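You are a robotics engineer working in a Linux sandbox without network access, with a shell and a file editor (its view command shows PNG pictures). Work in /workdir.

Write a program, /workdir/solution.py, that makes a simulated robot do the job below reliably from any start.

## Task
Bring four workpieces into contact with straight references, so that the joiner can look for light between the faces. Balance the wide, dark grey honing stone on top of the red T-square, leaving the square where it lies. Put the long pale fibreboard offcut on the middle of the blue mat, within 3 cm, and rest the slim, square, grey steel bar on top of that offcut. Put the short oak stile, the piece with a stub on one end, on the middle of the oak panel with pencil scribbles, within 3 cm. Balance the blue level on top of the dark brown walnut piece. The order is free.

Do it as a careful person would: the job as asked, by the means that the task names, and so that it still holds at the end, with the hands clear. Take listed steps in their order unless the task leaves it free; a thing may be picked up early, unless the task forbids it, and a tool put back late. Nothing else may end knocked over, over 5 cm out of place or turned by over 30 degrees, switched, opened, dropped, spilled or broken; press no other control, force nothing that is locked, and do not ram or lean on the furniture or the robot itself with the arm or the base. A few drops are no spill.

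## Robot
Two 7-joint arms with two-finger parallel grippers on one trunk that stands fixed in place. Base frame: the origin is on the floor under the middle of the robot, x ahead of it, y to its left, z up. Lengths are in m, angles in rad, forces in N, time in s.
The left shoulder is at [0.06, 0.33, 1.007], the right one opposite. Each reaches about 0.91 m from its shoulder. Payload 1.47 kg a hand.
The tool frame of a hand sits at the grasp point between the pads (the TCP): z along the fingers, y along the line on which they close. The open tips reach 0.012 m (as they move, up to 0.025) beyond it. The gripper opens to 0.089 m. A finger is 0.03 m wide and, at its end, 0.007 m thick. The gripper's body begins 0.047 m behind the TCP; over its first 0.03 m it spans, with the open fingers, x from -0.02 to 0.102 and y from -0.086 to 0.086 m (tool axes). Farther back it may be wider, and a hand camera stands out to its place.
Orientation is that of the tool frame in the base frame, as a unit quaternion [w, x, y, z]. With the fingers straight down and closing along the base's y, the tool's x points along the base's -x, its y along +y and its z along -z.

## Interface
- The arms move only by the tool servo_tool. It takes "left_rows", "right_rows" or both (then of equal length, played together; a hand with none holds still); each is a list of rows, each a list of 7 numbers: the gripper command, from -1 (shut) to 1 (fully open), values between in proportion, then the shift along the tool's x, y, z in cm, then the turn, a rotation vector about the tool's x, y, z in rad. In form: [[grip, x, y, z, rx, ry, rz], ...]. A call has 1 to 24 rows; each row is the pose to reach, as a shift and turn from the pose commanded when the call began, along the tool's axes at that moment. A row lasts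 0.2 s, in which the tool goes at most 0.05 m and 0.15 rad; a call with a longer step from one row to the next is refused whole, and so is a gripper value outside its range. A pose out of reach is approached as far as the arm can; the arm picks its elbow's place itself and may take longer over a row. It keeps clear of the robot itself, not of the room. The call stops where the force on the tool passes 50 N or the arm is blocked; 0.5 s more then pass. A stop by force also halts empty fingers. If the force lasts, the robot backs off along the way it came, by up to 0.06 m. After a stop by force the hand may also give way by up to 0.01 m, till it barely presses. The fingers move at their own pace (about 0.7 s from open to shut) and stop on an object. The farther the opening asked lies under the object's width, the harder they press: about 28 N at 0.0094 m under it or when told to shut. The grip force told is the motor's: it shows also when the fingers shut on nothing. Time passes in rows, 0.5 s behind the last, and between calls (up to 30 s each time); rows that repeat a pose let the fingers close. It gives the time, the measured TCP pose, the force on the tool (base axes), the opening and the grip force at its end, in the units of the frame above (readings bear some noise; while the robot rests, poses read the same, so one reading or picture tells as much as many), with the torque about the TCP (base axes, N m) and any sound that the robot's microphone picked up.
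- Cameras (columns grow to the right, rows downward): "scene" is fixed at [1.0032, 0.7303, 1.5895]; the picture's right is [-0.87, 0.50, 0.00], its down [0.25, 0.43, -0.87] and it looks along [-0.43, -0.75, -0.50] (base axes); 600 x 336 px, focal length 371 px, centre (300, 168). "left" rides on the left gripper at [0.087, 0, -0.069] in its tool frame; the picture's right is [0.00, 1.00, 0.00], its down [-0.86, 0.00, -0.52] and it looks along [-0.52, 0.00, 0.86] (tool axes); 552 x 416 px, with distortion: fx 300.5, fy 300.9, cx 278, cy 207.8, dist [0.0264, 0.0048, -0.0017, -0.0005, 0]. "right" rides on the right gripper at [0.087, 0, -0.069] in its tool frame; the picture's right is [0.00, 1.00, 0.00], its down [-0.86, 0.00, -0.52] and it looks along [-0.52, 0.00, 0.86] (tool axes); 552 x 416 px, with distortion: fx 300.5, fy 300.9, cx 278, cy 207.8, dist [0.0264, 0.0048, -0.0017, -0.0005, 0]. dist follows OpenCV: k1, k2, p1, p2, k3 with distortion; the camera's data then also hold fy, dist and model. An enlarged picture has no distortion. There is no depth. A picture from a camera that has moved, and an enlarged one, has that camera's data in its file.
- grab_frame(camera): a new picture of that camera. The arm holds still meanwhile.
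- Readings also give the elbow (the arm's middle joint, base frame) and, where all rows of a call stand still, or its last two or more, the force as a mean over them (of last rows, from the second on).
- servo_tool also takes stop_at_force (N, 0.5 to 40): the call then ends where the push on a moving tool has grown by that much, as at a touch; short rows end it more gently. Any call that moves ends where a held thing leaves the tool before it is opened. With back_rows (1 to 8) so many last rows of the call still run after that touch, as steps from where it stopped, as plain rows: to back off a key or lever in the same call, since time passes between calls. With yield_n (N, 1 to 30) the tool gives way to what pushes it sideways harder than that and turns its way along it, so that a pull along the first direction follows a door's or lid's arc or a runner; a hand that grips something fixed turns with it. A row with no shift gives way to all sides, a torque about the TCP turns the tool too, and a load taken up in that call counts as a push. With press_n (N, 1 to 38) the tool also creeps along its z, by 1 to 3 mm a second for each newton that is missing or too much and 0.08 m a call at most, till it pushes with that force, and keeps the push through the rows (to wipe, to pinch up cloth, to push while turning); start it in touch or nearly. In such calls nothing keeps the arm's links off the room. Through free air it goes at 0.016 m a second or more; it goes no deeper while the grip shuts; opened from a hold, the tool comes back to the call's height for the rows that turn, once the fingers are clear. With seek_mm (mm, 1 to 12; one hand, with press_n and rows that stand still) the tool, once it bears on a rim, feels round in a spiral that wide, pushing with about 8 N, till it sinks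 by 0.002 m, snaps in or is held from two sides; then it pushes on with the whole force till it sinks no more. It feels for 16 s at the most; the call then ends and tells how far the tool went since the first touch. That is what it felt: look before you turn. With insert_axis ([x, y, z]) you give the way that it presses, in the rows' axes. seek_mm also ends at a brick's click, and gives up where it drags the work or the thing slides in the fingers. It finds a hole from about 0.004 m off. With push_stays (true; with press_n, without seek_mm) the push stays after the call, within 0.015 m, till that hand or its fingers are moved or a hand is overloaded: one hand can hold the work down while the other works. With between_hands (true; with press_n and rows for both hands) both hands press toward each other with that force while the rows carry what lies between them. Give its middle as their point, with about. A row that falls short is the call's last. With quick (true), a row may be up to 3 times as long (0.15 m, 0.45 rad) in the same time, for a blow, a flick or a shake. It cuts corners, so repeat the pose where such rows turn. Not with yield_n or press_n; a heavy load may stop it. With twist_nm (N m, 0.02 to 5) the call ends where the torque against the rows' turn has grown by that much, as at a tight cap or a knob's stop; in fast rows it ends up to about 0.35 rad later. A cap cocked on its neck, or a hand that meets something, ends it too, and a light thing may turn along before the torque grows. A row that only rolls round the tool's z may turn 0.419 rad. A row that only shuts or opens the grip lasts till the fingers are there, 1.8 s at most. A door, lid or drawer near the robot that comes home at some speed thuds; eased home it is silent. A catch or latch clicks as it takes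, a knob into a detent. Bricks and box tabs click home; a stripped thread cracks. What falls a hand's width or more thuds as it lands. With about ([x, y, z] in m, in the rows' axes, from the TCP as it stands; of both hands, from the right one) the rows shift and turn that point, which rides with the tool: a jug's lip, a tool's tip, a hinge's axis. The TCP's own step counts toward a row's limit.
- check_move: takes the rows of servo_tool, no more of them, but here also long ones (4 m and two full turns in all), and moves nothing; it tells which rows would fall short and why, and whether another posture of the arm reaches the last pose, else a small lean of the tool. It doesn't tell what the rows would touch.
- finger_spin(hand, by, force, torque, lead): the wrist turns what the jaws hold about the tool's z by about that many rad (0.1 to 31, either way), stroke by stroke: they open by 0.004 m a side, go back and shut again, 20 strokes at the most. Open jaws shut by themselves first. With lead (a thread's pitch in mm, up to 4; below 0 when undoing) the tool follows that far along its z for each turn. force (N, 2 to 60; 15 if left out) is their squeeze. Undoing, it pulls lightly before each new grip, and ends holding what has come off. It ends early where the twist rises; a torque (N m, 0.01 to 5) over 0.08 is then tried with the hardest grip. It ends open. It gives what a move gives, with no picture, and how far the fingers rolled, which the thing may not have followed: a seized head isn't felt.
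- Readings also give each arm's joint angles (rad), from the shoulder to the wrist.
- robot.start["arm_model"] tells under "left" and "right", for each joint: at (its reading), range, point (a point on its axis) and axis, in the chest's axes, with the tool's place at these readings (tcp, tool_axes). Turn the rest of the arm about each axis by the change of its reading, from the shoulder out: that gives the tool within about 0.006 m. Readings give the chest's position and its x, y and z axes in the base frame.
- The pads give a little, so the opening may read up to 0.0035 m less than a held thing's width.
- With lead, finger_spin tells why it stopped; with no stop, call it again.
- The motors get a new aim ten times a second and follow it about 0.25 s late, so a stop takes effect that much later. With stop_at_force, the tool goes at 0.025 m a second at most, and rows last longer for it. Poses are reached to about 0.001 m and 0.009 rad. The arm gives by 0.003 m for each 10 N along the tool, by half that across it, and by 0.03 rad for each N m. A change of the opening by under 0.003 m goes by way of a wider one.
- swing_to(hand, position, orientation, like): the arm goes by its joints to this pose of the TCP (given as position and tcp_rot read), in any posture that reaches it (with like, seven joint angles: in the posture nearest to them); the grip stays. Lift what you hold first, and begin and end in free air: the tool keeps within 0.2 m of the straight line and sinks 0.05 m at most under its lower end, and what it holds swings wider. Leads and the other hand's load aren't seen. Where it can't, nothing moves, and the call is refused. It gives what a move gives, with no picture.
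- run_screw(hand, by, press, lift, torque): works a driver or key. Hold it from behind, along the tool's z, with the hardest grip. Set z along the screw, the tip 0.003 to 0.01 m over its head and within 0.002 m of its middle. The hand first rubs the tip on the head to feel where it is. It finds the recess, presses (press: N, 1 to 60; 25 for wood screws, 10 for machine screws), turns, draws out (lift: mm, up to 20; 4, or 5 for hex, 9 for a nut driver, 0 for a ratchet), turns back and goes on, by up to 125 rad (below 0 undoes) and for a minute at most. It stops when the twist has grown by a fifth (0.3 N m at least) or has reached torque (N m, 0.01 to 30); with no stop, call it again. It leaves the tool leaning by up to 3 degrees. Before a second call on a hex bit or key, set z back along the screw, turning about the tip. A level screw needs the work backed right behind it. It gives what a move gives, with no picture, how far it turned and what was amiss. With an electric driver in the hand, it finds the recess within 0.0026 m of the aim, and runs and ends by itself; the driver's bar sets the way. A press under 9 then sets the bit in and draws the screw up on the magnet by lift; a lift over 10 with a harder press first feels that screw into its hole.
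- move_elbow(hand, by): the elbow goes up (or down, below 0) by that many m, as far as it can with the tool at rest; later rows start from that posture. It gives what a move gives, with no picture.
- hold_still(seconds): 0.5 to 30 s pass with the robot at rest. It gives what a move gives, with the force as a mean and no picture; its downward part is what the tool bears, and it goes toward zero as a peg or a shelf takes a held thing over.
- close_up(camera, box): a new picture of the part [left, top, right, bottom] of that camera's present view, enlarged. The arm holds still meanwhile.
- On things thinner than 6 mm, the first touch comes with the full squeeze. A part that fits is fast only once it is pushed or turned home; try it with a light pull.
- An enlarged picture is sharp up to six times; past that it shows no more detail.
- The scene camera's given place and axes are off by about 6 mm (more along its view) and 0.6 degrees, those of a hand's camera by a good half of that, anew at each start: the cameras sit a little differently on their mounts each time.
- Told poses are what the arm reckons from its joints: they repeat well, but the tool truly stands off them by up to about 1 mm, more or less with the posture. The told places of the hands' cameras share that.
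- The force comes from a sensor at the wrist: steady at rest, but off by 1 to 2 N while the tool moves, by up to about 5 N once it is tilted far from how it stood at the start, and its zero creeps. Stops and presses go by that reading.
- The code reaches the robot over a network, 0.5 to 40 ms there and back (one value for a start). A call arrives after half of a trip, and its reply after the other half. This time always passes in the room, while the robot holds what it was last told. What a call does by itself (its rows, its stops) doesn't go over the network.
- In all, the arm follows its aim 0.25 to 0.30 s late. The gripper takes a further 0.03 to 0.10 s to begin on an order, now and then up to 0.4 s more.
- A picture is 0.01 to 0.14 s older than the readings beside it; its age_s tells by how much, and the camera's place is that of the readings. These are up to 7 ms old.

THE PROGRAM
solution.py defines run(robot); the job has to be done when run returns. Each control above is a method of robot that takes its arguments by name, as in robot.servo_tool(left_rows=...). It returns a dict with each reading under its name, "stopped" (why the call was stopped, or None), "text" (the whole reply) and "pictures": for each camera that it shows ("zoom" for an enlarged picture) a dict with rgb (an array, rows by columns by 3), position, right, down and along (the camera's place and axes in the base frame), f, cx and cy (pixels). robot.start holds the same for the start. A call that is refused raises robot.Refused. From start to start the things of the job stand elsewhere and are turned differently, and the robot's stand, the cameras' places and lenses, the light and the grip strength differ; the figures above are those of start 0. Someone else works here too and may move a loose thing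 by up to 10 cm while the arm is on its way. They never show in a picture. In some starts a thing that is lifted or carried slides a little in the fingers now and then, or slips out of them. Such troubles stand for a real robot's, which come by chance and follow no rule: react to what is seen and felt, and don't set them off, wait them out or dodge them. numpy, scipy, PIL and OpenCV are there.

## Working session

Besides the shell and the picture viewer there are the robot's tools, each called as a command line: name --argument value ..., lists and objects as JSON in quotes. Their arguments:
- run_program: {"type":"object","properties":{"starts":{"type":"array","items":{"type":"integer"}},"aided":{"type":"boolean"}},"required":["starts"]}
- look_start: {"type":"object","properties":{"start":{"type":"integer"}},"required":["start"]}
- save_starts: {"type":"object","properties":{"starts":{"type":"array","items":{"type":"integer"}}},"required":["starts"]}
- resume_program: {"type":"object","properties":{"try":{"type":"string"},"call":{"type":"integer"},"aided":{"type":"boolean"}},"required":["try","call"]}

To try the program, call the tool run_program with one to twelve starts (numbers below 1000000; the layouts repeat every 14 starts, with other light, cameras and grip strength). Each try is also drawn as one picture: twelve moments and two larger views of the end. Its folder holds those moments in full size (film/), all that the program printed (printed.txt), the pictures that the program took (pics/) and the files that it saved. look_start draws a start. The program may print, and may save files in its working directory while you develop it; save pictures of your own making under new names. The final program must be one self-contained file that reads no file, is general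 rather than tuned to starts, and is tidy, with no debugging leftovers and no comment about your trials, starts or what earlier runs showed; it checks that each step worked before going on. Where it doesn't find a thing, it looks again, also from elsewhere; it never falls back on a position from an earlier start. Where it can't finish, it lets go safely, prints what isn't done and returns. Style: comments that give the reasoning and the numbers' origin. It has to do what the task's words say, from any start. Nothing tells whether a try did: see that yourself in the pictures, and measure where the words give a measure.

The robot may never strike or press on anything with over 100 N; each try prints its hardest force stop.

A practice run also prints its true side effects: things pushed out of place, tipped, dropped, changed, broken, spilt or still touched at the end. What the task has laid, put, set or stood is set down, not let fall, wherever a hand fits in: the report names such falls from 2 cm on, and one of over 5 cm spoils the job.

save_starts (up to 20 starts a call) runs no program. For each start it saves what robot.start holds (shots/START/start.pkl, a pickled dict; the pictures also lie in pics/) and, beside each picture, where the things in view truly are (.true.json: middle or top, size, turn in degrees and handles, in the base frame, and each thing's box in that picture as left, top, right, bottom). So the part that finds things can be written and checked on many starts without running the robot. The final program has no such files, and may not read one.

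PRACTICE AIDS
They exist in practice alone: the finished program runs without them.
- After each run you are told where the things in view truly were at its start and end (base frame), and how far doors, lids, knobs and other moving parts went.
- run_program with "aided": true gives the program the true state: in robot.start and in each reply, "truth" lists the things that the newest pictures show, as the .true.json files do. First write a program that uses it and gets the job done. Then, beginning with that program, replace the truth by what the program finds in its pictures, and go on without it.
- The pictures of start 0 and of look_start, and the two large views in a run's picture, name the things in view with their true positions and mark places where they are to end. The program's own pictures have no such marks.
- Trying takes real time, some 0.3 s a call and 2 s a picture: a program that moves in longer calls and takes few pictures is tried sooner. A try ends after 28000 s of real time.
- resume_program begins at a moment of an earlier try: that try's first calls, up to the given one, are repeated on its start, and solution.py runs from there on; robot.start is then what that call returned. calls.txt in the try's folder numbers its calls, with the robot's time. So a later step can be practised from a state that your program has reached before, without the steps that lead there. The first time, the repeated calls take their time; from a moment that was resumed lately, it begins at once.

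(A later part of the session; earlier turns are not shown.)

View /workdir/dev/m0.png

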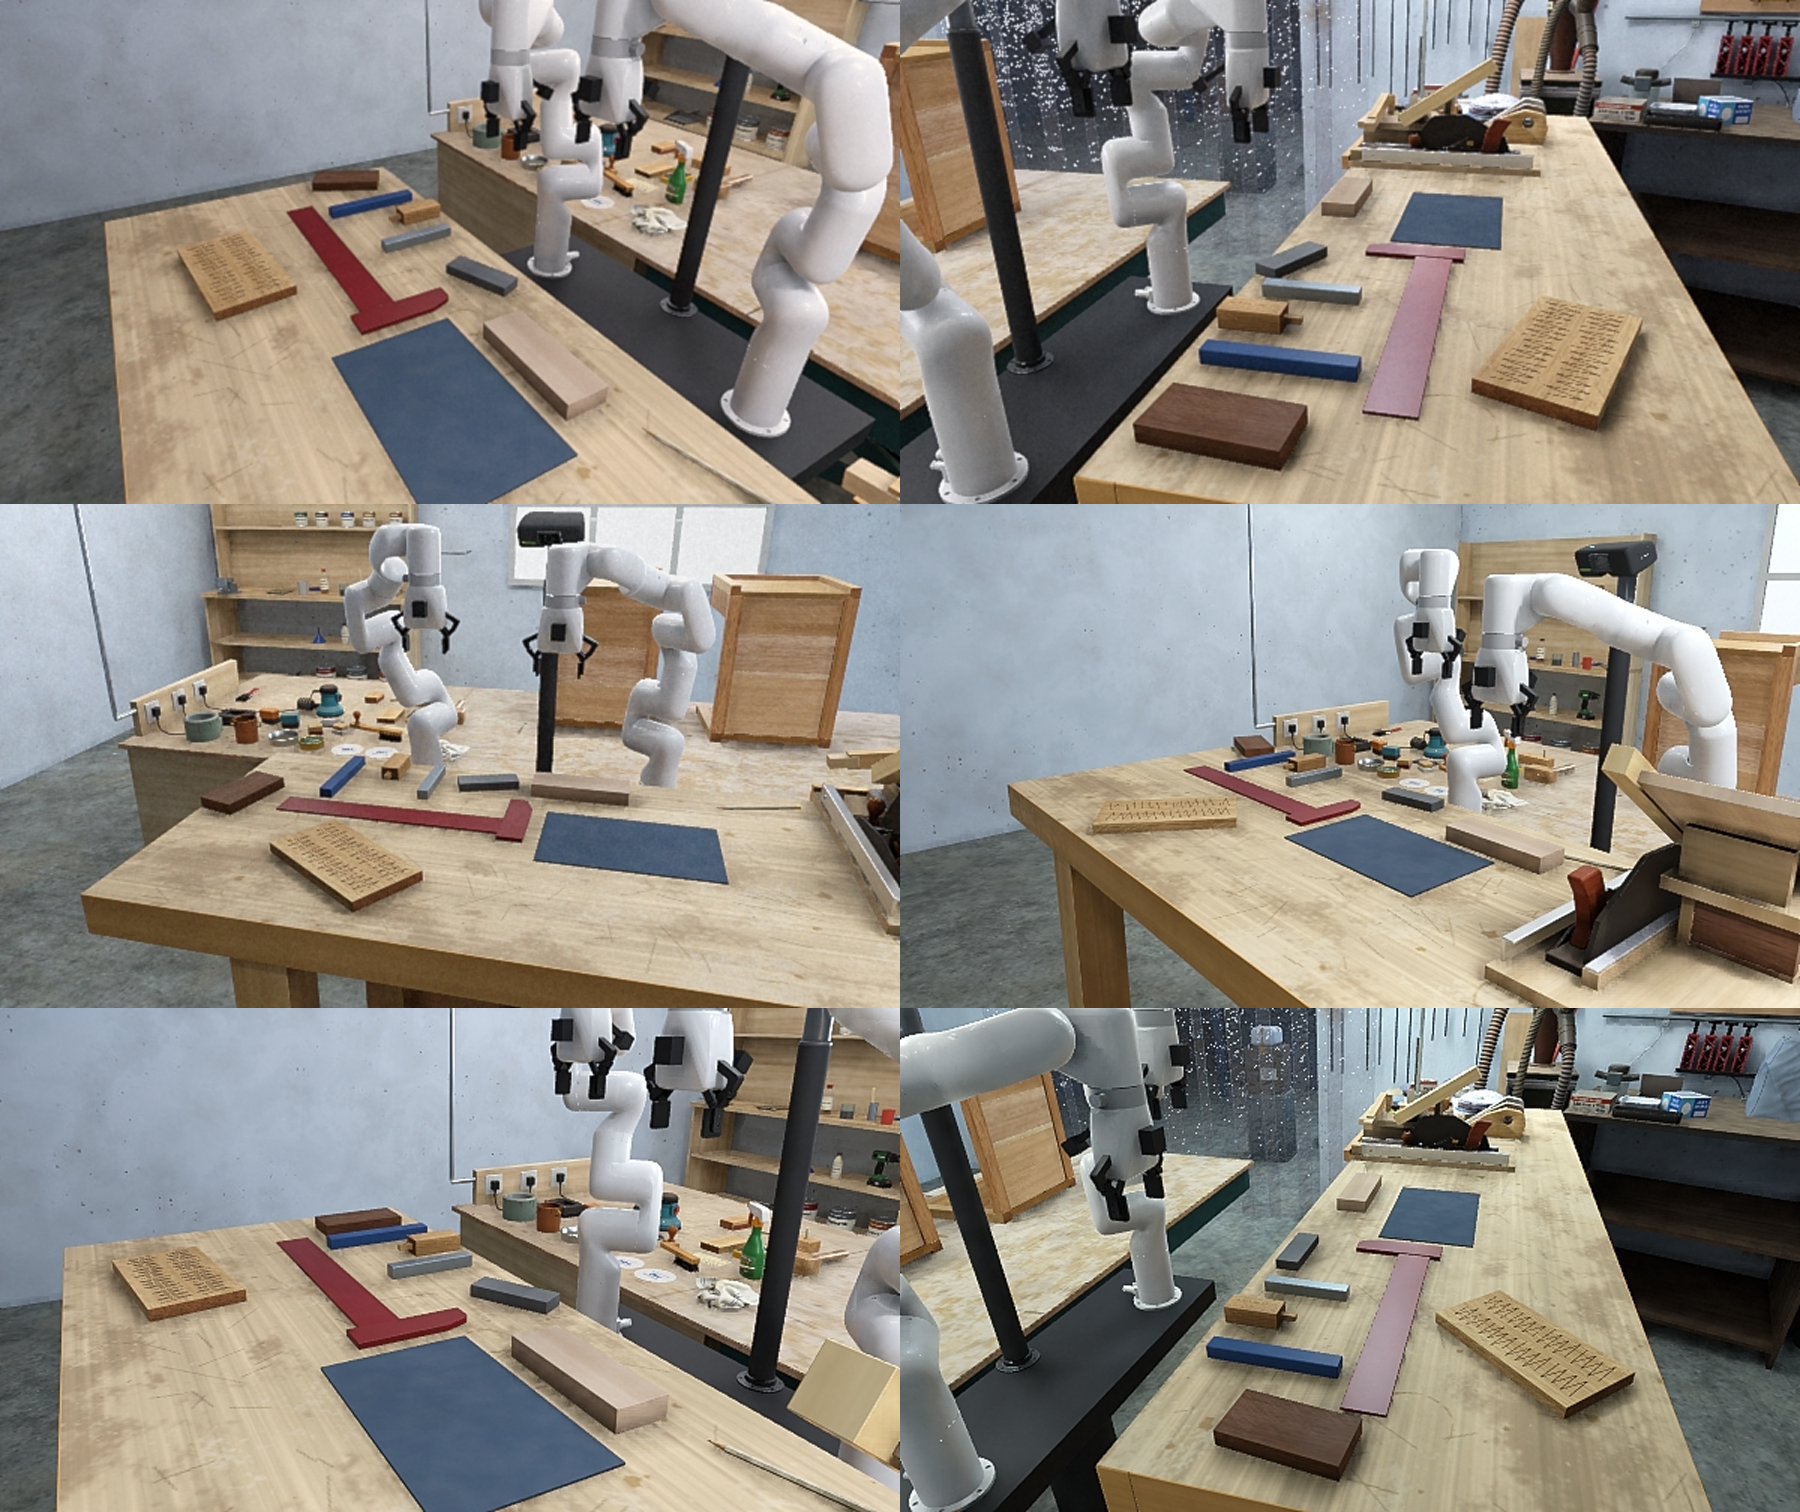

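View /workdir/dev/m1.png

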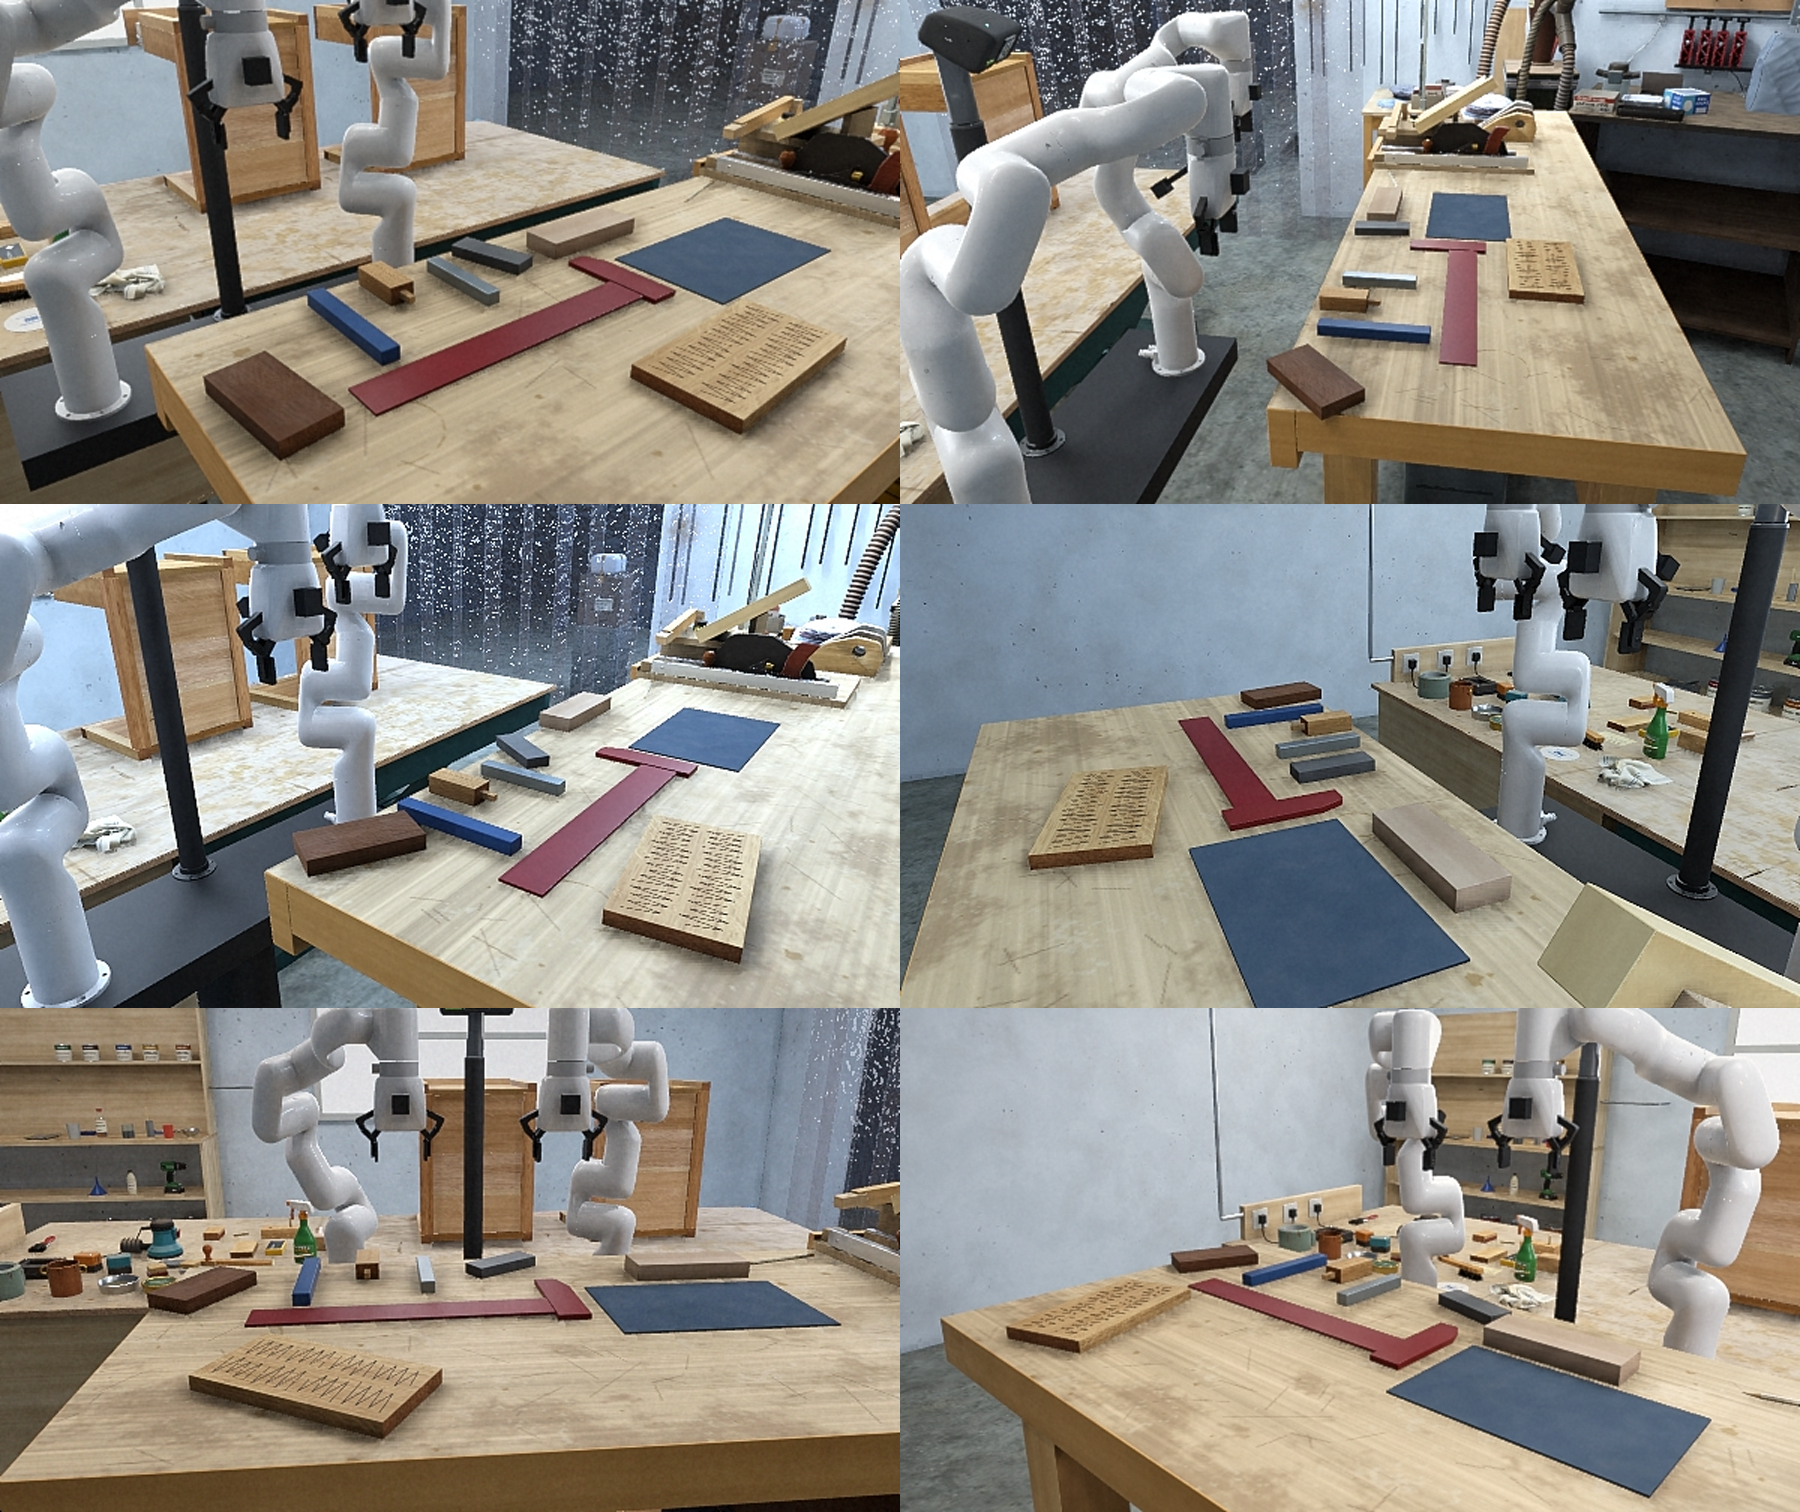

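View /workdir/dev/m2.png

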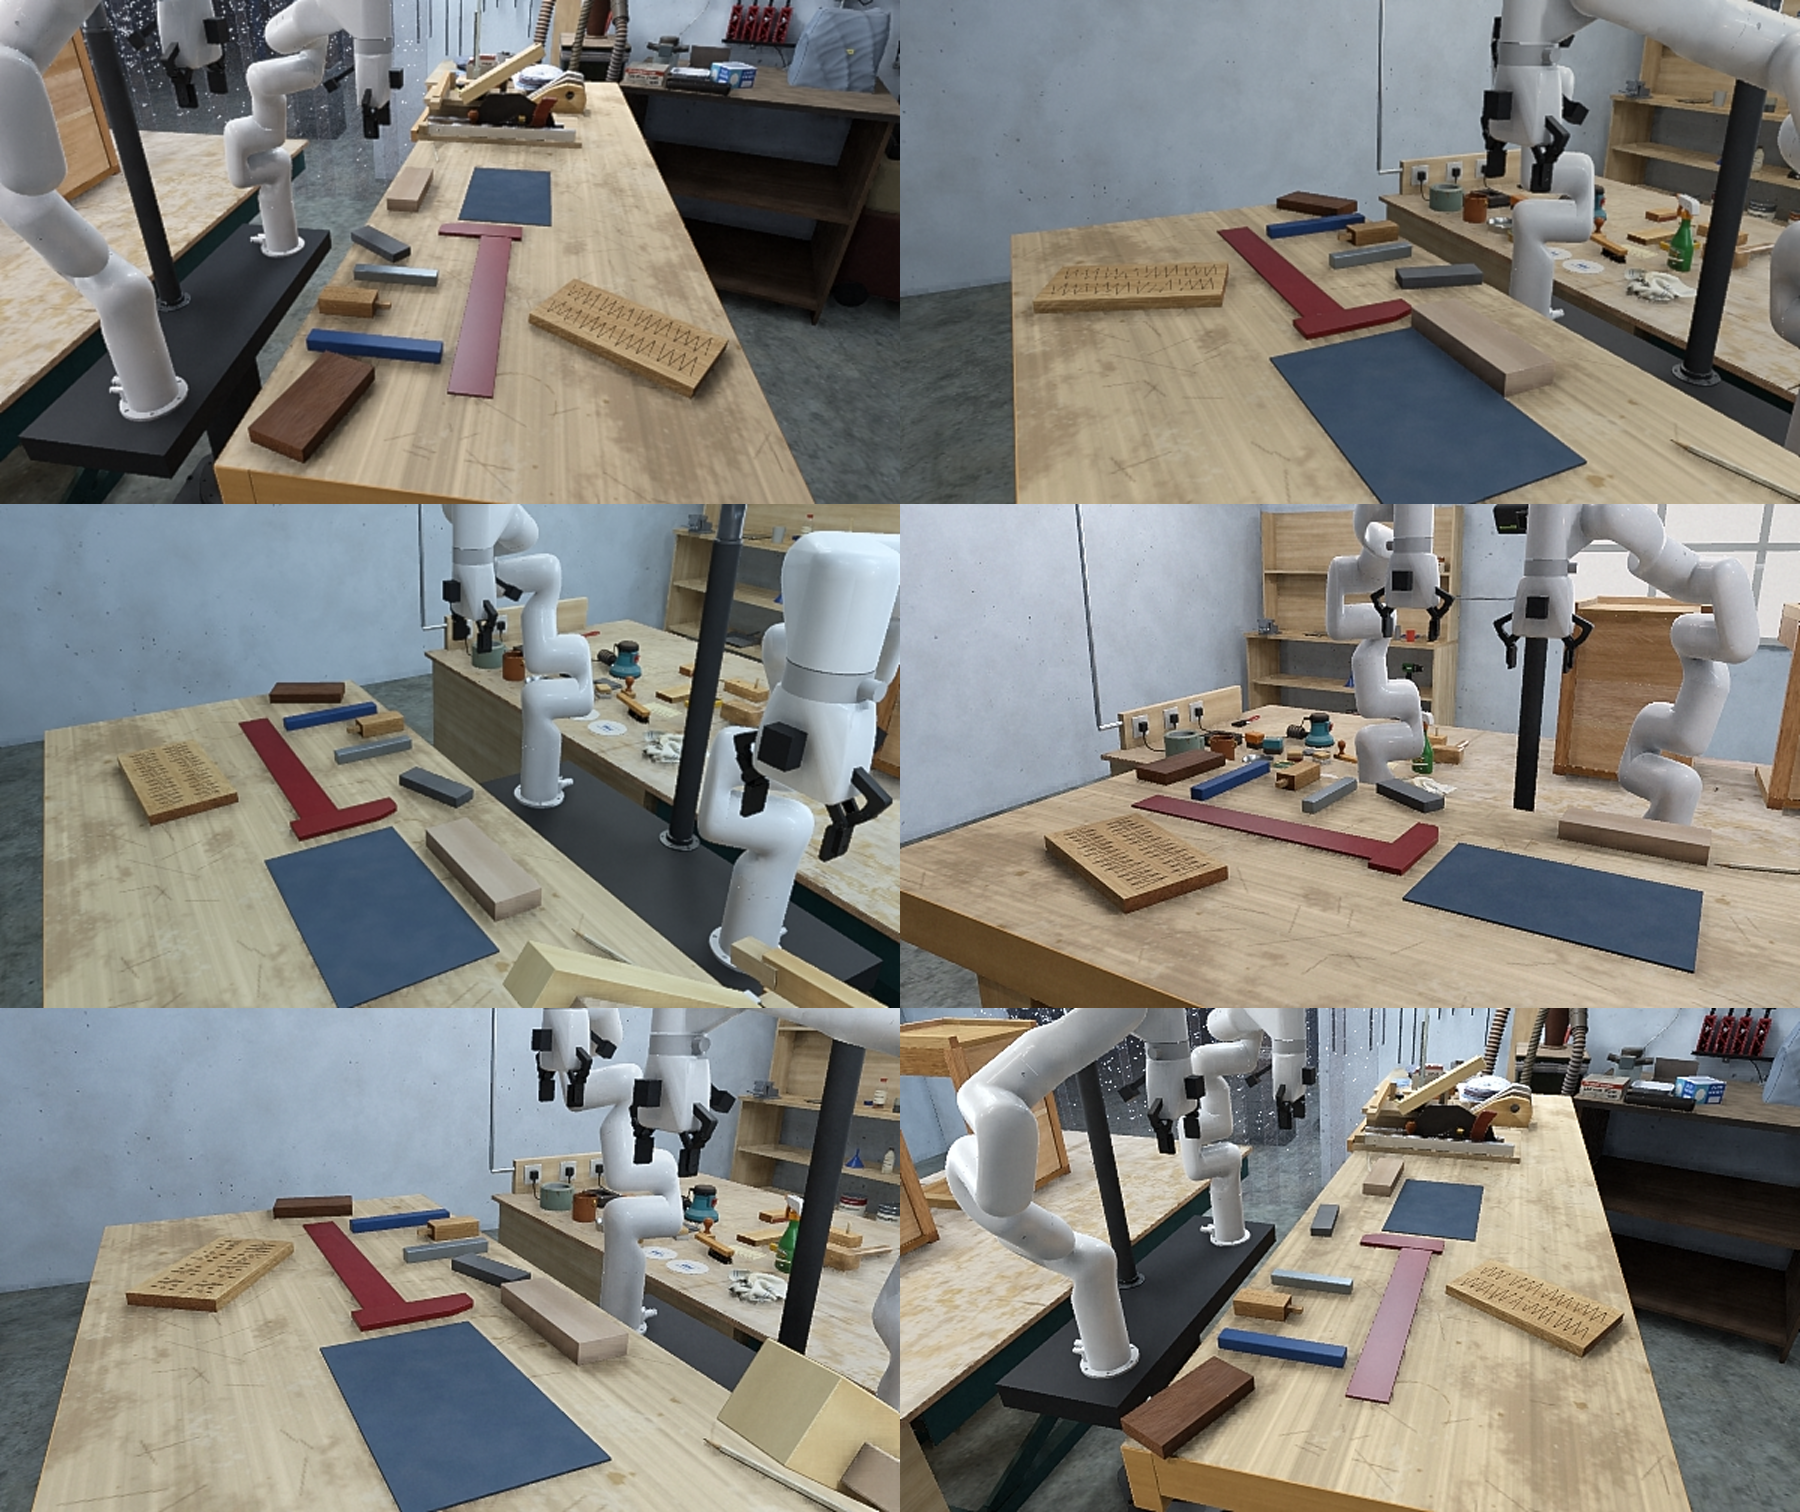

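```bash
cd /workdir; python3 -c "
import json,pickle,collections
by=collections.defaultdict(list)
for i in range(20):
    seen={}
    for c in ['scene','left','right']:
        for t in json.load(open(f'shots/{i}/pics/000_{c}.true.json'))['things']:
            seen[t['name']]=t
    for n,t in seen.items(): by[n].append((i,t))
    d=pickle.load(open(f'shots/{i}/start.pkl','rb'))
    s=d['pictures']['scene']
    print(i,d['left_position'],d['left_tcp_rot'],d['right_position'],d['right_tcp_rot'],d['chest position'],s['position'],s['along'],s['f'],d['pictures']['left']['f'],d['pictures']['left']['rgb'].shape,s['rgb'].shape)
for n,l in by.items():
    print(n)
    for i,t in l: print('  ',i,t.get('centre',t.get('top')),t['size'],t['yaw'],t.get('tilt'),t.get('foot_top_z'))
"
```

```text
0 [0.3149, 0.06, 1.2743] [0.0, 0.0, 1.0, 0.0] [0.3529, -0.1709, 1.226] [0.001, 0.0, 1.0, 0.0] [-0.0001, -0.0001, 1.007] [1.0032 0.7303 1.5895] [-0.4312 -0.7508 -0.5003] 370.6 300.5 (416, 552, 3) (336, 600, 3)
1 [0.3704, 0.1291, 1.2264] [0.001, -0.001, 1.0, -0.001] [0.266, -0.1782, 1.3222] [0.001, -0.001, 1.0, -0.002] [-0.0001, -0.0001, 1.0069] [ 0.819  -1.0456  1.4744] [-0.21    0.9077 -0.3634] 445.6 300.5 (416, 552, 3) (336, 600, 3)
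2 [0.313, 0.0667, 1.248] [-0.001, 0.001, 1.0, 0.0] [0.2934, -0.259, 1.2849] [0.0, 0.0, 1.0, 0.0] [-0.0002, 0.0, 1.0069] [1.8981 0.2173 1.6396] [-0.9029 -0.2276 -0.3646] 461.6 300.5 (416, 552, 3) (336, 600, 3)
3 [0.4584, 0.0601, 1.2252] [-0.001, 0.0, 1.0, 0.0] [0.2876, -0.2668, 1.2865] [0.001, 0.001, 1.0, 0.001] [-0.0001, -0.0001, 1.0069] [1.533  0.8664 1.4965] [-0.642  -0.7307 -0.2323] 461.6 300.5 (416, 552, 3) (336, 600, 3)
4 [0.3015, 0.1093, 1.3055] [0.0, 0.0, 1.0, 0.0] [0.2653, -0.18, 1.3289] [-0.001, 0.0, 1.0, 0.0] [-0.0001, -0.0002, 1.0068] [1.0461 0.8424 1.4337] [-0.4346 -0.8418 -0.3201] 461.6 300.5 (416, 552, 3) (336, 600, 3)
5 [0.2731, 0.1661, 1.3075] [-0.001, 0.001, 1.0, -0.002] [0.3748, -0.1149, 1.2259] [0.0, 0.0, 1.0, 0.0] [0.0001, -0.0001, 1.007] [ 0.8987 -0.8335  1.5489] [-0.2124  0.8601 -0.4639] 374.3 300.5 (416, 552, 3) (336, 600, 3)
6 [0.2364, 0.217, 1.3418] [0.001, -0.002, 1.0, 0.0] [0.3125, -0.0702, 1.2517] [0.0, 0.0, 1.0, 0.0] [0.0001, 0.0, 1.007] [ 1.2957 -0.4492  1.5044] [-0.7309  0.5546 -0.3978] 459.8 300.5 (416, 552, 3) (336, 600, 3)
7 [0.1691, 0.603, 1.2504] [0.0, 0.0, 1.0, -0.001] [0.3203, 0.0045, 1.226] [0.0, 0.0, 1.0, 0.0] [0.0002, 0.0001, 1.0069] [ 0.7208 -1.0241  1.6786] [-0.1477  0.9037 -0.4019] 461.6 300.5 (416, 552, 3) (336, 600, 3)
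8 [0.2447, 0.2072, 1.327] [0.001, -0.001, 1.0, -0.001] [0.3197, -0.0185, 1.2467] [0.0, 0.0, 1.0, 0.0] [-0.0001, 0.0001, 1.0071] [ 1.0523 -0.6026  1.4594] [-0.563   0.7408 -0.3663] 424.9 300.5 (416, 552, 3) (336, 600, 3)
9 [0.3083, 0.0874, 1.2793] [0.0, 0.0, 1.0, 0.0] [0.2782, -0.1585, 1.283] [0.0, 0.001, 1.0, 0.0] [-0.0001, -0.0, 1.0071] [0.9431 0.7182 1.4369] [-0.3798 -0.8544 -0.3546] 426.0 300.5 (416, 552, 3) (336, 600, 3)
10 [0.3752, 0.1119, 1.2253] [-0.001, 0.001, 1.0, 0.0] [0.3359, -0.202, 1.2255] [0.0, 0.0, 1.0, -0.001] [0.0001, 0.0001, 1.0071] [ 1.7084 -0.2382  1.4106] [-0.9555  0.0951 -0.2793] 461.6 300.5 (416, 552, 3) (336, 600, 3)
11 [0.3092, 0.0829, 1.2635] [0.0, -0.001, 1.0, -0.001] [0.3633, -0.1475, 1.2503] [0.001, 0.001, 1.0, 0.001] [-0.0, 0.0001, 1.0071] [1.4497 0.6789 1.4352] [-0.712  -0.6462 -0.2747] 457.5 300.5 (416, 552, 3) (336, 600, 3)
12 [0.4621, 0.0324, 1.226] [0.0, -0.001, 1.0, -0.001] [0.2349, -0.218, 1.3441] [0.0, 0.0, 1.0, 0.0] [0.0001, 0.0001, 1.0069] [ 0.788  -1.1093  1.5742] [-0.1353  0.8649 -0.4834] 381.6 300.5 (416, 552, 3) (336, 600, 3)
13 [0.4587, 0.0619, 1.2259] [0.0, 0.0, 1.0, 0.0] [0.2517, -0.198, 1.3187] [0.0, 0.0, 1.0, 0.0] [0.0, 0.0001, 1.0069] [1.0665 0.782  1.4338] [-0.4195 -0.842  -0.3391] 446.8 300.5 (416, 552, 3) (336, 600, 3)
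14 [0.3844, 0.564, 1.2262] [0.0, 0.002, 1.0, 0.001] [0.3386, -0.1965, 1.2259] [0.0, 0.0, 1.0, 0.0] [0.0002, -0.0, 1.0071] [0.9847 0.9473 1.6036] [-0.4229 -0.7992 -0.4271] 461.6 300.5 (416, 552, 3) (336, 600, 3)
15 [0.3029, 0.105, 1.2643] [-0.002, -0.001, 1.0, 0.0] [0.2806, -0.1548, 1.3043] [0.0, 0.0, 1.0, 0.0] [0.0001, -0.0, 1.0071] [1.5336 0.3965 1.4334] [-0.847 -0.462 -0.263] 458.1 300.5 (416, 552, 3) (336, 600, 3)
16 [0.3143, 0.0609, 1.2258] [0.0, 0.0, 1.0, 0.0] [0.3118, -0.2374, 1.2893] [0.001, 0.0, 1.0, 0.0] [-0.0001, -0.0, 1.007] [0.9687 0.8195 1.4199] [-0.3592 -0.8708 -0.3357] 439.4 300.5 (416, 552, 3) (336, 600, 3)
17 [0.3878, 0.0557, 1.2258] [0.001, 0.0, 1.0, 0.0] [0.2807, -0.2729, 1.2638] [0.0, 0.0, 1.0, -0.001] [0.0001, -0.0, 1.0068] [ 0.8692 -1.2574  1.6087] [-0.234   0.8509 -0.4703] 400.0 300.5 (416, 552, 3) (336, 600, 3)
18 [0.3151, 0.0571, 1.2684] [-0.001, 0.0, 1.0, -0.001] [0.3489, -0.1778, 1.2494] [0.001, 0.0, 1.0, 0.0] [0.0, 0.0001, 1.007] [ 0.9048 -0.9644  1.5203] [-0.301   0.8463 -0.4395] 387.9 300.5 (416, 552, 3) (336, 600, 3)
19 [0.3317, 0.2076, 1.2755] [0.001, 0.001, 1.0, -0.001] [0.366, -0.141, 1.226] [0.0, 0.001, 1.0, 0.0] [-0.0, -0.0, 1.007] [1.6244 0.2259 1.6017] [-0.8667 -0.1574 -0.4733] 461.6 300.5 (416, 552, 3) (336, 600, 3)
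honing stone
   0 [0.528, 0.017, 1.05] [0.045, 0.13, 0.02] -158.0 0 [1.04, 1.06]
   1 [0.499, -0.052, 1.05] [0.045, 0.13, 0.02] 154.0 0 [1.04, 1.06]
   2 [0.54, -0.05, 1.05] [0.045, 0.13, 0.02] 20.0 0 [1.04, 1.06]
   3 [0.512, -0.104, 1.05] [0.045, 0.13, 0.02] 8.0 0 [1.04, 1.06]
   4 [0.511, 0.009, 1.05] [0.045, 0.13, 0.02] 29.0 0 [1.04, 1.06]
   5 [0.552, 0.119, 1.05] [0.045, 0.13, 0.02] -1.0 0 [1.04, 1.06]
   6 [0.521, 0.227, 1.05] [0.045, 0.13, 0.02] 106.0 0 [1.04, 1.06]
   7 [0.536, 0.51, 1.05] [0.045, 0.13, 0.02] -85.0 0 [1.04, 1.06]
   8 [0.498, 0.34, 1.05] [0.045, 0.13, 0.02] -122.0 0 [1.04, 1.06]
   9 [0.58, -0.17, 1.05] [0.045, 0.13, 0.02] -90.0 0 [1.04, 1.06]
   10 [0.52, -0.03, 1.05] [0.045, 0.13, 0.02] -149.0 0 [1.04, 1.06]
   11 [0.519, 0.114, 1.05] [0.045, 0.13, 0.02] 164.0 0 [1.04, 1.06]
   12 [0.507, -0.157, 1.05] [0.045, 0.13, 0.02] 54.0 0 [1.04, 1.06]
   13 [0.514, -0.038, 1.05] [0.045, 0.13, 0.02] -106.0 0 [1.04, 1.06]
   14 [0.528, 0.017, 1.05] [0.045, 0.13, 0.02] -158.0 0 [1.04, 1.06]
   15 [0.499, -0.052, 1.05] [0.045, 0.13, 0.02] 154.0 0 [1.04, 1.06]
   16 [0.54, -0.05, 1.05] [0.045, 0.13, 0.02] 20.0 0 [1.04, 1.06]
   17 [0.512, -0.104, 1.05] [0.045, 0.13, 0.02] 8.0 0 [1.04, 1.06]
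   18 [0.511, 0.009, 1.05] [0.045, 0.13, 0.02] 29.0 0 [1.04, 1.06]
   19 [0.552, 0.119, 1.05] [0.045, 0.13, 0.02] -1.0 0 [1.04, 1.06]
long t-square
   0 [0.695, -0.19, 1.044] [0.504, 0.01, 0.17] -90.0 90 [1.037, 1.05]
   1 [0.695, -0.19, 1.044] [0.504, 0.01, 0.17] -90.0 90 [1.037, 1.05]
   2 [0.695, -0.19, 1.044] [0.504, 0.01, 0.17] -90.0 90 [1.037, 1.05]
   3 [0.695, -0.39, 1.044] [0.504, 0.01, 0.17] -90.0 90 [1.037, 1.05]
   4 [0.695, -0.19, 1.044] [0.504, 0.01, 0.17] -90.0 90 [1.037, 1.05]
   5 [0.745, -0.04, 1.044] [0.504, 0.01, 0.17] -90.0 90 [1.037, 1.05]
   6 [0.695, 0.11, 1.044] [0.504, 0.01, 0.17] -90.0 90 [1.037, 1.05]
   7 [0.695, 0.21, 1.044] [0.504, 0.01, 0.17] -90.0 90 [1.037, 1.05]
   8 [0.695, 0.21, 1.044] [0.504, 0.01, 0.17] -90.0 90 [1.037, 1.05]
   9 [0.695, -0.29, 1.044] [0.504, 0.01, 0.17] -90.0 90 [1.037, 1.05]
   10 [0.695, -0.19, 1.044] [0.504, 0.01, 0.17] -90.0 90 [1.037, 1.05]
   11 [0.695, -0.09, 1.044] [0.504, 0.01, 0.17] -90.0 90 [1.037, 1.05]
   12 [0.695, -0.29, 1.044] [0.504, 0.01, 0.17] -90.0 90 [1.037, 1.05]
   13 [0.695, -0.19, 1.044] [0.504, 0.01, 0.17] -90.0 90 [1.037, 1.05]
   14 [0.695, -0.19, 1.044] [0.504, 0.01, 0.17] -90.0 90 [1.037, 1.05]
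   15 [0.695, -0.19, 1.044] [0.504, 0.01, 0.17] -90.0 90 [1.037, 1.05]
   16 [0.695, -0.19, 1.044] [0.504, 0.01, 0.17] -90.0 90 [1.037, 1.05]
   17 [0.695, -0.39, 1.044] [0.504, 0.01, 0.17] -90.0 90 [1.037, 1.05]
   18 [0.695, -0.19, 1.044] [0.504, 0.01, 0.17] -90.0 90 [1.037, 1.05]
   19 [0.745, -0.04, 1.044] [0.504, 0.01, 0.17] -90.0 90 [1.037, 1.05]
fibreboard offcut
   0 [0.582, 0.26, 1.055] [0.2, 0.07, 0.03] -90.0 0 [1.04, 1.07]
   1 [0.513, 0.311, 1.055] [0.2, 0.07, 0.03] -90.0 0 [1.04, 1.07]
   2 [0.536, 0.147, 1.055] [0.2, 0.07, 0.03] -90.0 0 [1.04, 1.07]
   3 [0.587, 0.184, 1.055] [0.2, 0.07, 0.03] -90.0 0 [1.04, 1.07]
   4 [0.58, 0.265, 1.055] [0.2, 0.07, 0.03] -90.0 0 [1.04, 1.07]
   5 [0.598, 0.468, 1.055] [0.2, 0.07, 0.03] -90.0 0 [1.04, 1.07]
   6 [0.547, 0.412, 1.055] [0.2, 0.07, 0.03] -90.0 0 [1.04, 1.07]
   7 [0.526, 0.661, 1.055] [0.2, 0.07, 0.03] -90.0 0 [1.04, 1.07]
   8 [0.474, 0.605, 1.055] [0.2, 0.07, 0.03] -90.0 0 [1.04, 1.07]
   9 [0.577, 0.14, 1.055] [0.2, 0.07, 0.03] -90.0 0 [1.04, 1.07]
   10 [0.578, 0.292, 1.055] [0.2, 0.07, 0.03] -90.0 0 [1.04, 1.07]
   11 [0.591, 0.297, 1.055] [0.2, 0.07, 0.03] -90.0 0 [1.04, 1.07]
   12 [0.512, 0.114, 1.055] [0.2, 0.07, 0.03] -90.0 0 [1.04, 1.07]
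   13 [0.602, 0.183, 1.055] [0.2, 0.07, 0.03] -90.0 0 [1.04, 1.07]
   14 [0.582, 0.26, 1.055] [0.2, 0.07, 0.03] -90.0 0 [1.04, 1.07]
   15 [0.513, 0.311, 1.055] [0.2, 0.07, 0.03] -90.0 0 [1.04, 1.07]
   16 [0.536, 0.147, 1.055] [0.2, 0.07, 0.03] -90.0 0 [1.04, 1.07]
   17 [0.587, 0.184, 1.055] [0.2, 0.07, 0.03] -90.0 0 [1.04, 1.07]
   18 [0.58, 0.265, 1.055] [0.2, 0.07, 0.03] -90.0 0 [1.04, 1.07]
   19 [0.598, 0.468, 1.055] [0.2, 0.07, 0.03] -90.0 0 [1.04, 1.07]
top side of the mat
   0 [0.74, 0.25, 1.044] [0.32, 0.2] -90.0 None None
   1 [0.74, 0.25, 1.044] [0.32, 0.2] -90.0 None None
   2 [0.74, 0.25, 1.044] [0.32, 0.2] -90.0 None None
   3 [0.74, 0.05, 1.044] [0.32, 0.2] -90.0 None None
   4 [0.74, 0.25, 1.044] [0.32, 0.2] -90.0 None None
   5 [0.79, 0.4, 1.044] [0.32, 0.2] -90.0 None None
   6 [0.74, 0.55, 1.044] [0.32, 0.2] -90.0 None None
   7 [0.74, 0.65, 1.044] [0.32, 0.2] -90.0 None None
   8 [0.74, 0.65, 1.044] [0.32, 0.2] -90.0 None None
   9 [0.74, 0.15, 1.044] [0.32, 0.2] -90.0 None None
   10 [0.74, 0.25, 1.044] [0.32, 0.2] -90.0 None None
   11 [0.74, 0.35, 1.044] [0.32, 0.2] -90.0 None None
   12 [0.74, 0.15, 1.044] [0.32, 0.2] -90.0 None None
   13 [0.74, 0.25, 1.044] [0.32, 0.2] -90.0 None None
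   14 [0.74, 0.25, 1.044] [0.32, 0.2] -90.0 None None
   15 [0.74, 0.25, 1.044] [0.32, 0.2] -90.0 None None
   16 [0.74, 0.25, 1.044] [0.32, 0.2] -90.0 None None
   17 [0.74, 0.05, 1.044] [0.32, 0.2] -90.0 None None
   18 [0.74, 0.25, 1.044] [0.32, 0.2] -90.0 None None
   19 [0.79, 0.4, 1.044] [0.32, 0.2] -90.0 None None
steel parallel block
   0 [0.565, -0.17, 1.051] [0.024, 0.022, 0.15] -90.0 90 [1.04, 1.062]
   1 [0.565, -0.17, 1.051] [0.024, 0.022, 0.15] -90.0 90 [1.04, 1.062]
   2 [0.565, -0.17, 1.051] [0.024, 0.022, 0.15] -90.0 90 [1.04, 1.062]
   3 [0.565, -0.37, 1.051] [0.024, 0.022, 0.15] -90.0 90 [1.04, 1.062]
   4 [0.565, -0.17, 1.051] [0.024, 0.022, 0.15] -90.0 90 [1.04, 1.062]
   5 [0.615, -0.02, 1.051] [0.024, 0.022, 0.15] -90.0 90 [1.04, 1.062]
   6 [0.565, 0.13, 1.051] [0.024, 0.022, 0.15] -90.0 90 [1.04, 1.062]
   7 [0.565, 0.23, 1.051] [0.024, 0.022, 0.15] -90.0 90 [1.04, 1.062]
   8 [0.565, 0.23, 1.051] [0.024, 0.022, 0.15] -90.0 90 [1.04, 1.062]
   9 [0.565, -0.27, 1.051] [0.024, 0.022, 0.15] -90.0 90 [1.04, 1.062]
   10 [0.565, -0.17, 1.051] [0.024, 0.022, 0.15] -90.0 90 [1.04, 1.062]
   11 [0.565, -0.07, 1.051] [0.024, 0.022, 0.15] -90.0 90 [1.04, 1.062]
   12 [0.565, -0.27, 1.051] [0.024, 0.022, 0.15] -90.0 90 [1.04, 1.062]
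   13 [0.565, -0.17, 1.051] [0.024, 0.022, 0.15] -90.0 90 [1.04, 1.062]
   14 [0.565, -0.17, 1.051] [0.024, 0.022, 0.15] -90.0 90 [1.04, 1.062]
   15 [0.565, -0.17, 1.051] [0.024, 0.022, 0.15] -90.0 90 [1.04, 1.062]
   16 [0.565, -0.17, 1.051] [0.024, 0.022, 0.15] -90.0 90 [1.04, 1.062]
   17 [0.565, -0.37, 1.051] [0.024, 0.022, 0.15] -90.0 90 [1.04, 1.062]
   18 [0.565, -0.17, 1.051] [0.024, 0.022, 0.15] -90.0 90 [1.04, 1.062]
   19 [0.615, -0.02, 1.051] [0.024, 0.022, 0.15] -90.0 90 [1.04, 1.062]
tenoned oak stile
   0 [0.522, -0.27, 1.055] [0.04, 0.03, 0.115] -90.0 90 [1.04, 1.07]
   1 [0.522, -0.27, 1.055] [0.04, 0.03, 0.115] -90.0 90 [1.04, 1.07]
   2 [0.522, -0.27, 1.055] [0.04, 0.03, 0.115] -90.0 90 [1.04, 1.07]
   3 [0.523, -0.47, 1.055] [0.04, 0.03, 0.115] -90.0 90 [1.04, 1.07]
   4 [0.522, -0.27, 1.055] [0.04, 0.03, 0.115] -90.0 90 [1.04, 1.07]
   5 [0.573, -0.12, 1.055] [0.04, 0.03, 0.115] -90.0 90 [1.04, 1.07]
   6 [0.523, 0.03, 1.055] [0.04, 0.03, 0.115] -90.0 90 [1.04, 1.07]
   7 [0.523, 0.13, 1.055] [0.04, 0.03, 0.115] -90.0 90 [1.04, 1.07]
   8 [0.523, 0.13, 1.055] [0.04, 0.03, 0.115] -90.0 90 [1.04, 1.07]
   9 [0.522, -0.37, 1.055] [0.04, 0.03, 0.115] -90.0 90 [1.04, 1.07]
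   10 [0.522, -0.27, 1.055] [0.04, 0.03, 0.115] -90.0 90 [1.04, 1.07]
   11 [0.523, -0.17, 1.055] [0.04, 0.03, 0.115] -90.0 90 [1.04, 1.07]
   12 [0.522, -0.37, 1.055] [0.04, 0.03, 0.115] -90.0 90 [1.04, 1.07]
   13 [0.522, -0.27, 1.055] [0.04, 0.03, 0.115] -90.0 90 [1.04, 1.07]
   14 [0.522, -0.27, 1.055] [0.04, 0.03, 0.115] -90.0 90 [1.04, 1.07]
   15 [0.522, -0.27, 1.055] [0.04, 0.03, 0.115] -90.0 90 [1.04, 1.07]
   16 [0.523, -0.27, 1.055] [0.04, 0.03, 0.115] -90.0 90 [1.04, 1.07]
   17 [0.523, -0.47, 1.055] [0.04, 0.03, 0.115] -90.0 90 [1.04, 1.07]
   18 [0.523, -0.27, 1.055] [0.04, 0.03, 0.115] -90.0 90 [1.04, 1.07]
   19 [0.572, -0.12, 1.055] [0.04, 0.03, 0.115] -90.0 90 [1.04, 1.07]
pencilled oak panel
   0 [0.915, -0.228, 1.05] [0.26, 0.14, 0.02] -84.0 0 [1.04, 1.06]
   1 [0.92, -0.275, 1.05] [0.26, 0.14, 0.02] 71.0 0 [1.04, 1.06]
   2 [0.933, -0.224, 1.05] [0.26, 0.14, 0.02] 56.0 0 [1.04, 1.06]
   3 [0.949, -0.341, 1.05] [0.26, 0.14, 0.02] 149.0 0 [1.04, 1.06]
   4 [0.958, -0.294, 1.05] [0.26, 0.14, 0.02] 98.0 0 [1.04, 1.06]
   5 [0.986, -0.098, 1.05] [0.26, 0.14, 0.02] -45.0 0 [1.04, 1.06]
   6 [0.94, 0.271, 1.05] [0.26, 0.14, 0.02] 93.0 0 [1.04, 1.06]
   7 [0.893, 0.337, 1.05] [0.26, 0.14, 0.02] -91.0 0 [1.04, 1.06]
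   8 [0.885, 0.093, 1.05] [0.26, 0.14, 0.02] 99.0 0 [1.04, 1.06]
   9 [0.921, -0.153, 1.05] [0.26, 0.14, 0.02] 77.0 0 [1.04, 1.06]
   10 [0.956, -0.322, 1.05] [0.26, 0.14, 0.02] -120.0 0 [1.04, 1.06]
   11 [0.938, -0.308, 1.05] [0.26, 0.14, 0.02] -161.0 0 [1.04, 1.06]
   12 [0.948, -0.373, 1.05] [0.26, 0.14, 0.02] -32.0 0 [1.04, 1.06]
   13 [0.946, -0.201, 1.05] [0.26, 0.14, 0.02] 160.0 0 [1.04, 1.06]
   14 [0.915, -0.228, 1.05] [0.26, 0.14, 0.02] -84.0 0 [1.04, 1.06]
   15 [0.92, -0.275, 1.05] [0.26, 0.14, 0.02] 71.0 0 [1.04, 1.06]
   16 [0.933, -0.224, 1.05] [0.26, 0.14, 0.02] 56.0 0 [1.04, 1.06]
   17 [0.949, -0.341, 1.05] [0.26, 0.14, 0.02] 149.0 0 [1.04, 1.06]
   18 [0.958, -0.294, 1.05] [0.26, 0.14, 0.02] 98.0 0 [1.04, 1.06]
   19 [0.986, -0.098, 1.05] [0.26, 0.14, 0.02] -45.0 0 [1.04, 1.06]
pocket level
   0 [0.58, -0.37, 1.051] [0.028, 0.022, 0.2] -90.0 90 [1.04, 1.062]
   1 [0.58, -0.37, 1.051] [0.028, 0.022, 0.2] -90.0 90 [1.04, 1.062]
   2 [0.58, -0.37, 1.051] [0.028, 0.022, 0.2] -90.0 90 [1.04, 1.062]
   3 [0.58, -0.57, 1.051] [0.028, 0.022, 0.2] -90.0 90 [1.04, 1.062]
   4 [0.58, -0.37, 1.051] [0.028, 0.022, 0.2] -90.0 90 [1.04, 1.062]
   5 [0.63, -0.22, 1.051] [0.028, 0.022, 0.2] -90.0 90 [1.04, 1.062]
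   6 [0.58, -0.07, 1.051] [0.028, 0.022, 0.2] -90.0 90 [1.04, 1.062]
   7 [0.58, 0.03, 1.051] [0.028, 0.022, 0.2] -90.0 90 [1.04, 1.062]
   8 [0.58, 0.03, 1.051] [0.028, 0.022, 0.2] -90.0 90 [1.04, 1.062]
   9 [0.58, -0.47, 1.051] [0.028, 0.022, 0.2] -90.0 90 [1.04, 1.062]
   10 [0.58, -0.37, 1.051] [0.028, 0.022, 0.2] -90.0 90 [1.04, 1.062]
   11 [0.58, -0.27, 1.051] [0.028, 0.022, 0.2] -90.0 90 [1.04, 1.062]
   12 [0.58, -0.47, 1.051] [0.028, 0.022, 0.2] -90.0 90 [1.04, 1.062]
   13 [0.58, -0.37, 1.051] [0.028, 0.022, 0.2] -90.0 90 [1.04, 1.062]
   14 [0.58, -0.37, 1.051] [0.028, 0.022, 0.2] -90.0 90 [1.04, 1.062]
   15 [0.58, -0.37, 1.051] [0.028, 0.022, 0.2] -90.0 90 [1.04, 1.062]
   16 [0.58, -0.37, 1.051] [0.028, 0.022, 0.2] -90.0 90 [1.04, 1.062]
   17 [0.58, -0.57, 1.051] [0.028, 0.022, 0.2] -90.0 90 [1.04, 1.062]
   18 [0.58, -0.37, 1.051] [0.028, 0.022, 0.2] -90.0 90 [1.04, 1.062]
   19 [0.63, -0.22, 1.051] [0.028, 0.022, 0.2] -90.0 90 [1.04, 1.062]
walnut sample block
   0 [0.581, -0.528, 1.052] [0.08, 0.16, 0.024] -118.0 0 [1.04, 1.064]
   1 [0.563, -0.506, 1.052] [0.08, 0.16, 0.024] -94.0 0 [1.04, 1.064]
   2 [0.716, -0.538, 1.052] [0.08, 0.16, 0.024] -105.0 0 [1.04, 1.064]
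   3 [0.506, -0.718, 1.052] [0.08, 0.16, 0.024] -21.0 0 [1.04, 1.064]
   4 [0.58, -0.48, 1.052] [0.08, 0.16, 0.024] -90.0 0 [1.04, 1.064]
   5 [0.702, -0.356, 1.052] [0.08, 0.16, 0.024] -96.0 0 [1.04, 1.064]
   6 [0.678, -0.225, 1.052] [0.08, 0.16, 0.024] -83.0 0 [1.04, 1.064]
   7 [0.508, -0.133, 1.052] [0.08, 0.16, 0.024] 45.0 0 [1.04, 1.064]
   8 [0.507, -0.087, 1.052] [0.08, 0.16, 0.024] 153.0 0 [1.04, 1.064]
   9 [0.522, -0.606, 1.052] [0.08, 0.16, 0.024] -82.0 0 [1.04, 1.064]
   10 [0.611, -0.531, 1.052] [0.08, 0.16, 0.024] -120.0 0 [1.04, 1.064]
   11 [0.631, -0.43, 1.052] [0.08, 0.16, 0.024] 68.0 0 [1.04, 1.064]
   12 [0.536, -0.594, 1.052] [0.08, 0.16, 0.024] 164.0 0 [1.04, 1.064]
   13 [0.52, -0.512, 1.052] [0.08, 0.16, 0.024] -148.0 0 [1.04, 1.064]
   14 [0.581, -0.528, 1.052] [0.08, 0.16, 0.024] -118.0 0 [1.04, 1.064]
   15 [0.563, -0.506, 1.052] [0.08, 0.16, 0.024] -94.0 0 [1.04, 1.064]
   16 [0.716, -0.538, 1.052] [0.08, 0.16, 0.024] -105.0 0 [1.04, 1.064]
   17 [0.506, -0.718, 1.052] [0.08, 0.16, 0.024] -21.0 0 [1.04, 1.064]
   18 [0.58, -0.48, 1.052] [0.08, 0.16, 0.024] -90.0 0 [1.04, 1.064]
   19 [0.702, -0.356, 1.052] [0.08, 0.16, 0.024] -96.0 0 [1.04, 1.064]
non-slip mat
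   1 [0.74, 0.25, 1.042] [0.32, 0.2, 0.004] -90.0 0 [1.04, 1.044]
   3 [0.74, 0.05, 1.042] [0.32, 0.2, 0.004] -90.0 0 [1.04, 1.044]
   10 [0.74, 0.25, 1.042] [0.32, 0.2, 0.004] -90.0 0 [1.04, 1.044]
   12 [0.74, 0.15, 1.042] [0.32, 0.2, 0.004] -90.0 0 [1.04, 1.044]
   13 [0.74, 0.25, 1.042] [0.32, 0.2, 0.004] -90.0 0 [1.04, 1.044]
   17 [0.74, 0.05, 1.042] [0.32, 0.2, 0.004] -90.0 0 [1.04, 1.044]
pale pencil
   3 [0.517, 0.31, 1.043] [0.15, 0.008, 0.007] -75.0 0 [1.04, 1.047]
   14 [0.518, 0.51, 1.043] [0.15, 0.008, 0.007] -75.0 0 [1.04, 1.047]
   17 [0.517, 0.31, 1.043] [0.15, 0.008, 0.007] -75.0 0 [1.04, 1.047]
mitre jig
   14 [0.627, 0.747, 1.186] [0.266, 0.359, 0.256] -90.0 0 [1.058, 1.314]
shooting board
   14 [0.677, 0.75, 1.062] [0.27, 0.502, 0.056] -90.0 0 [1.034, 1.09]
shooting plane body
   14 [0.718, 0.681, 1.115] [0.05, 0.3, 0.115] -90.0 0 [1.058, 1.173]
```

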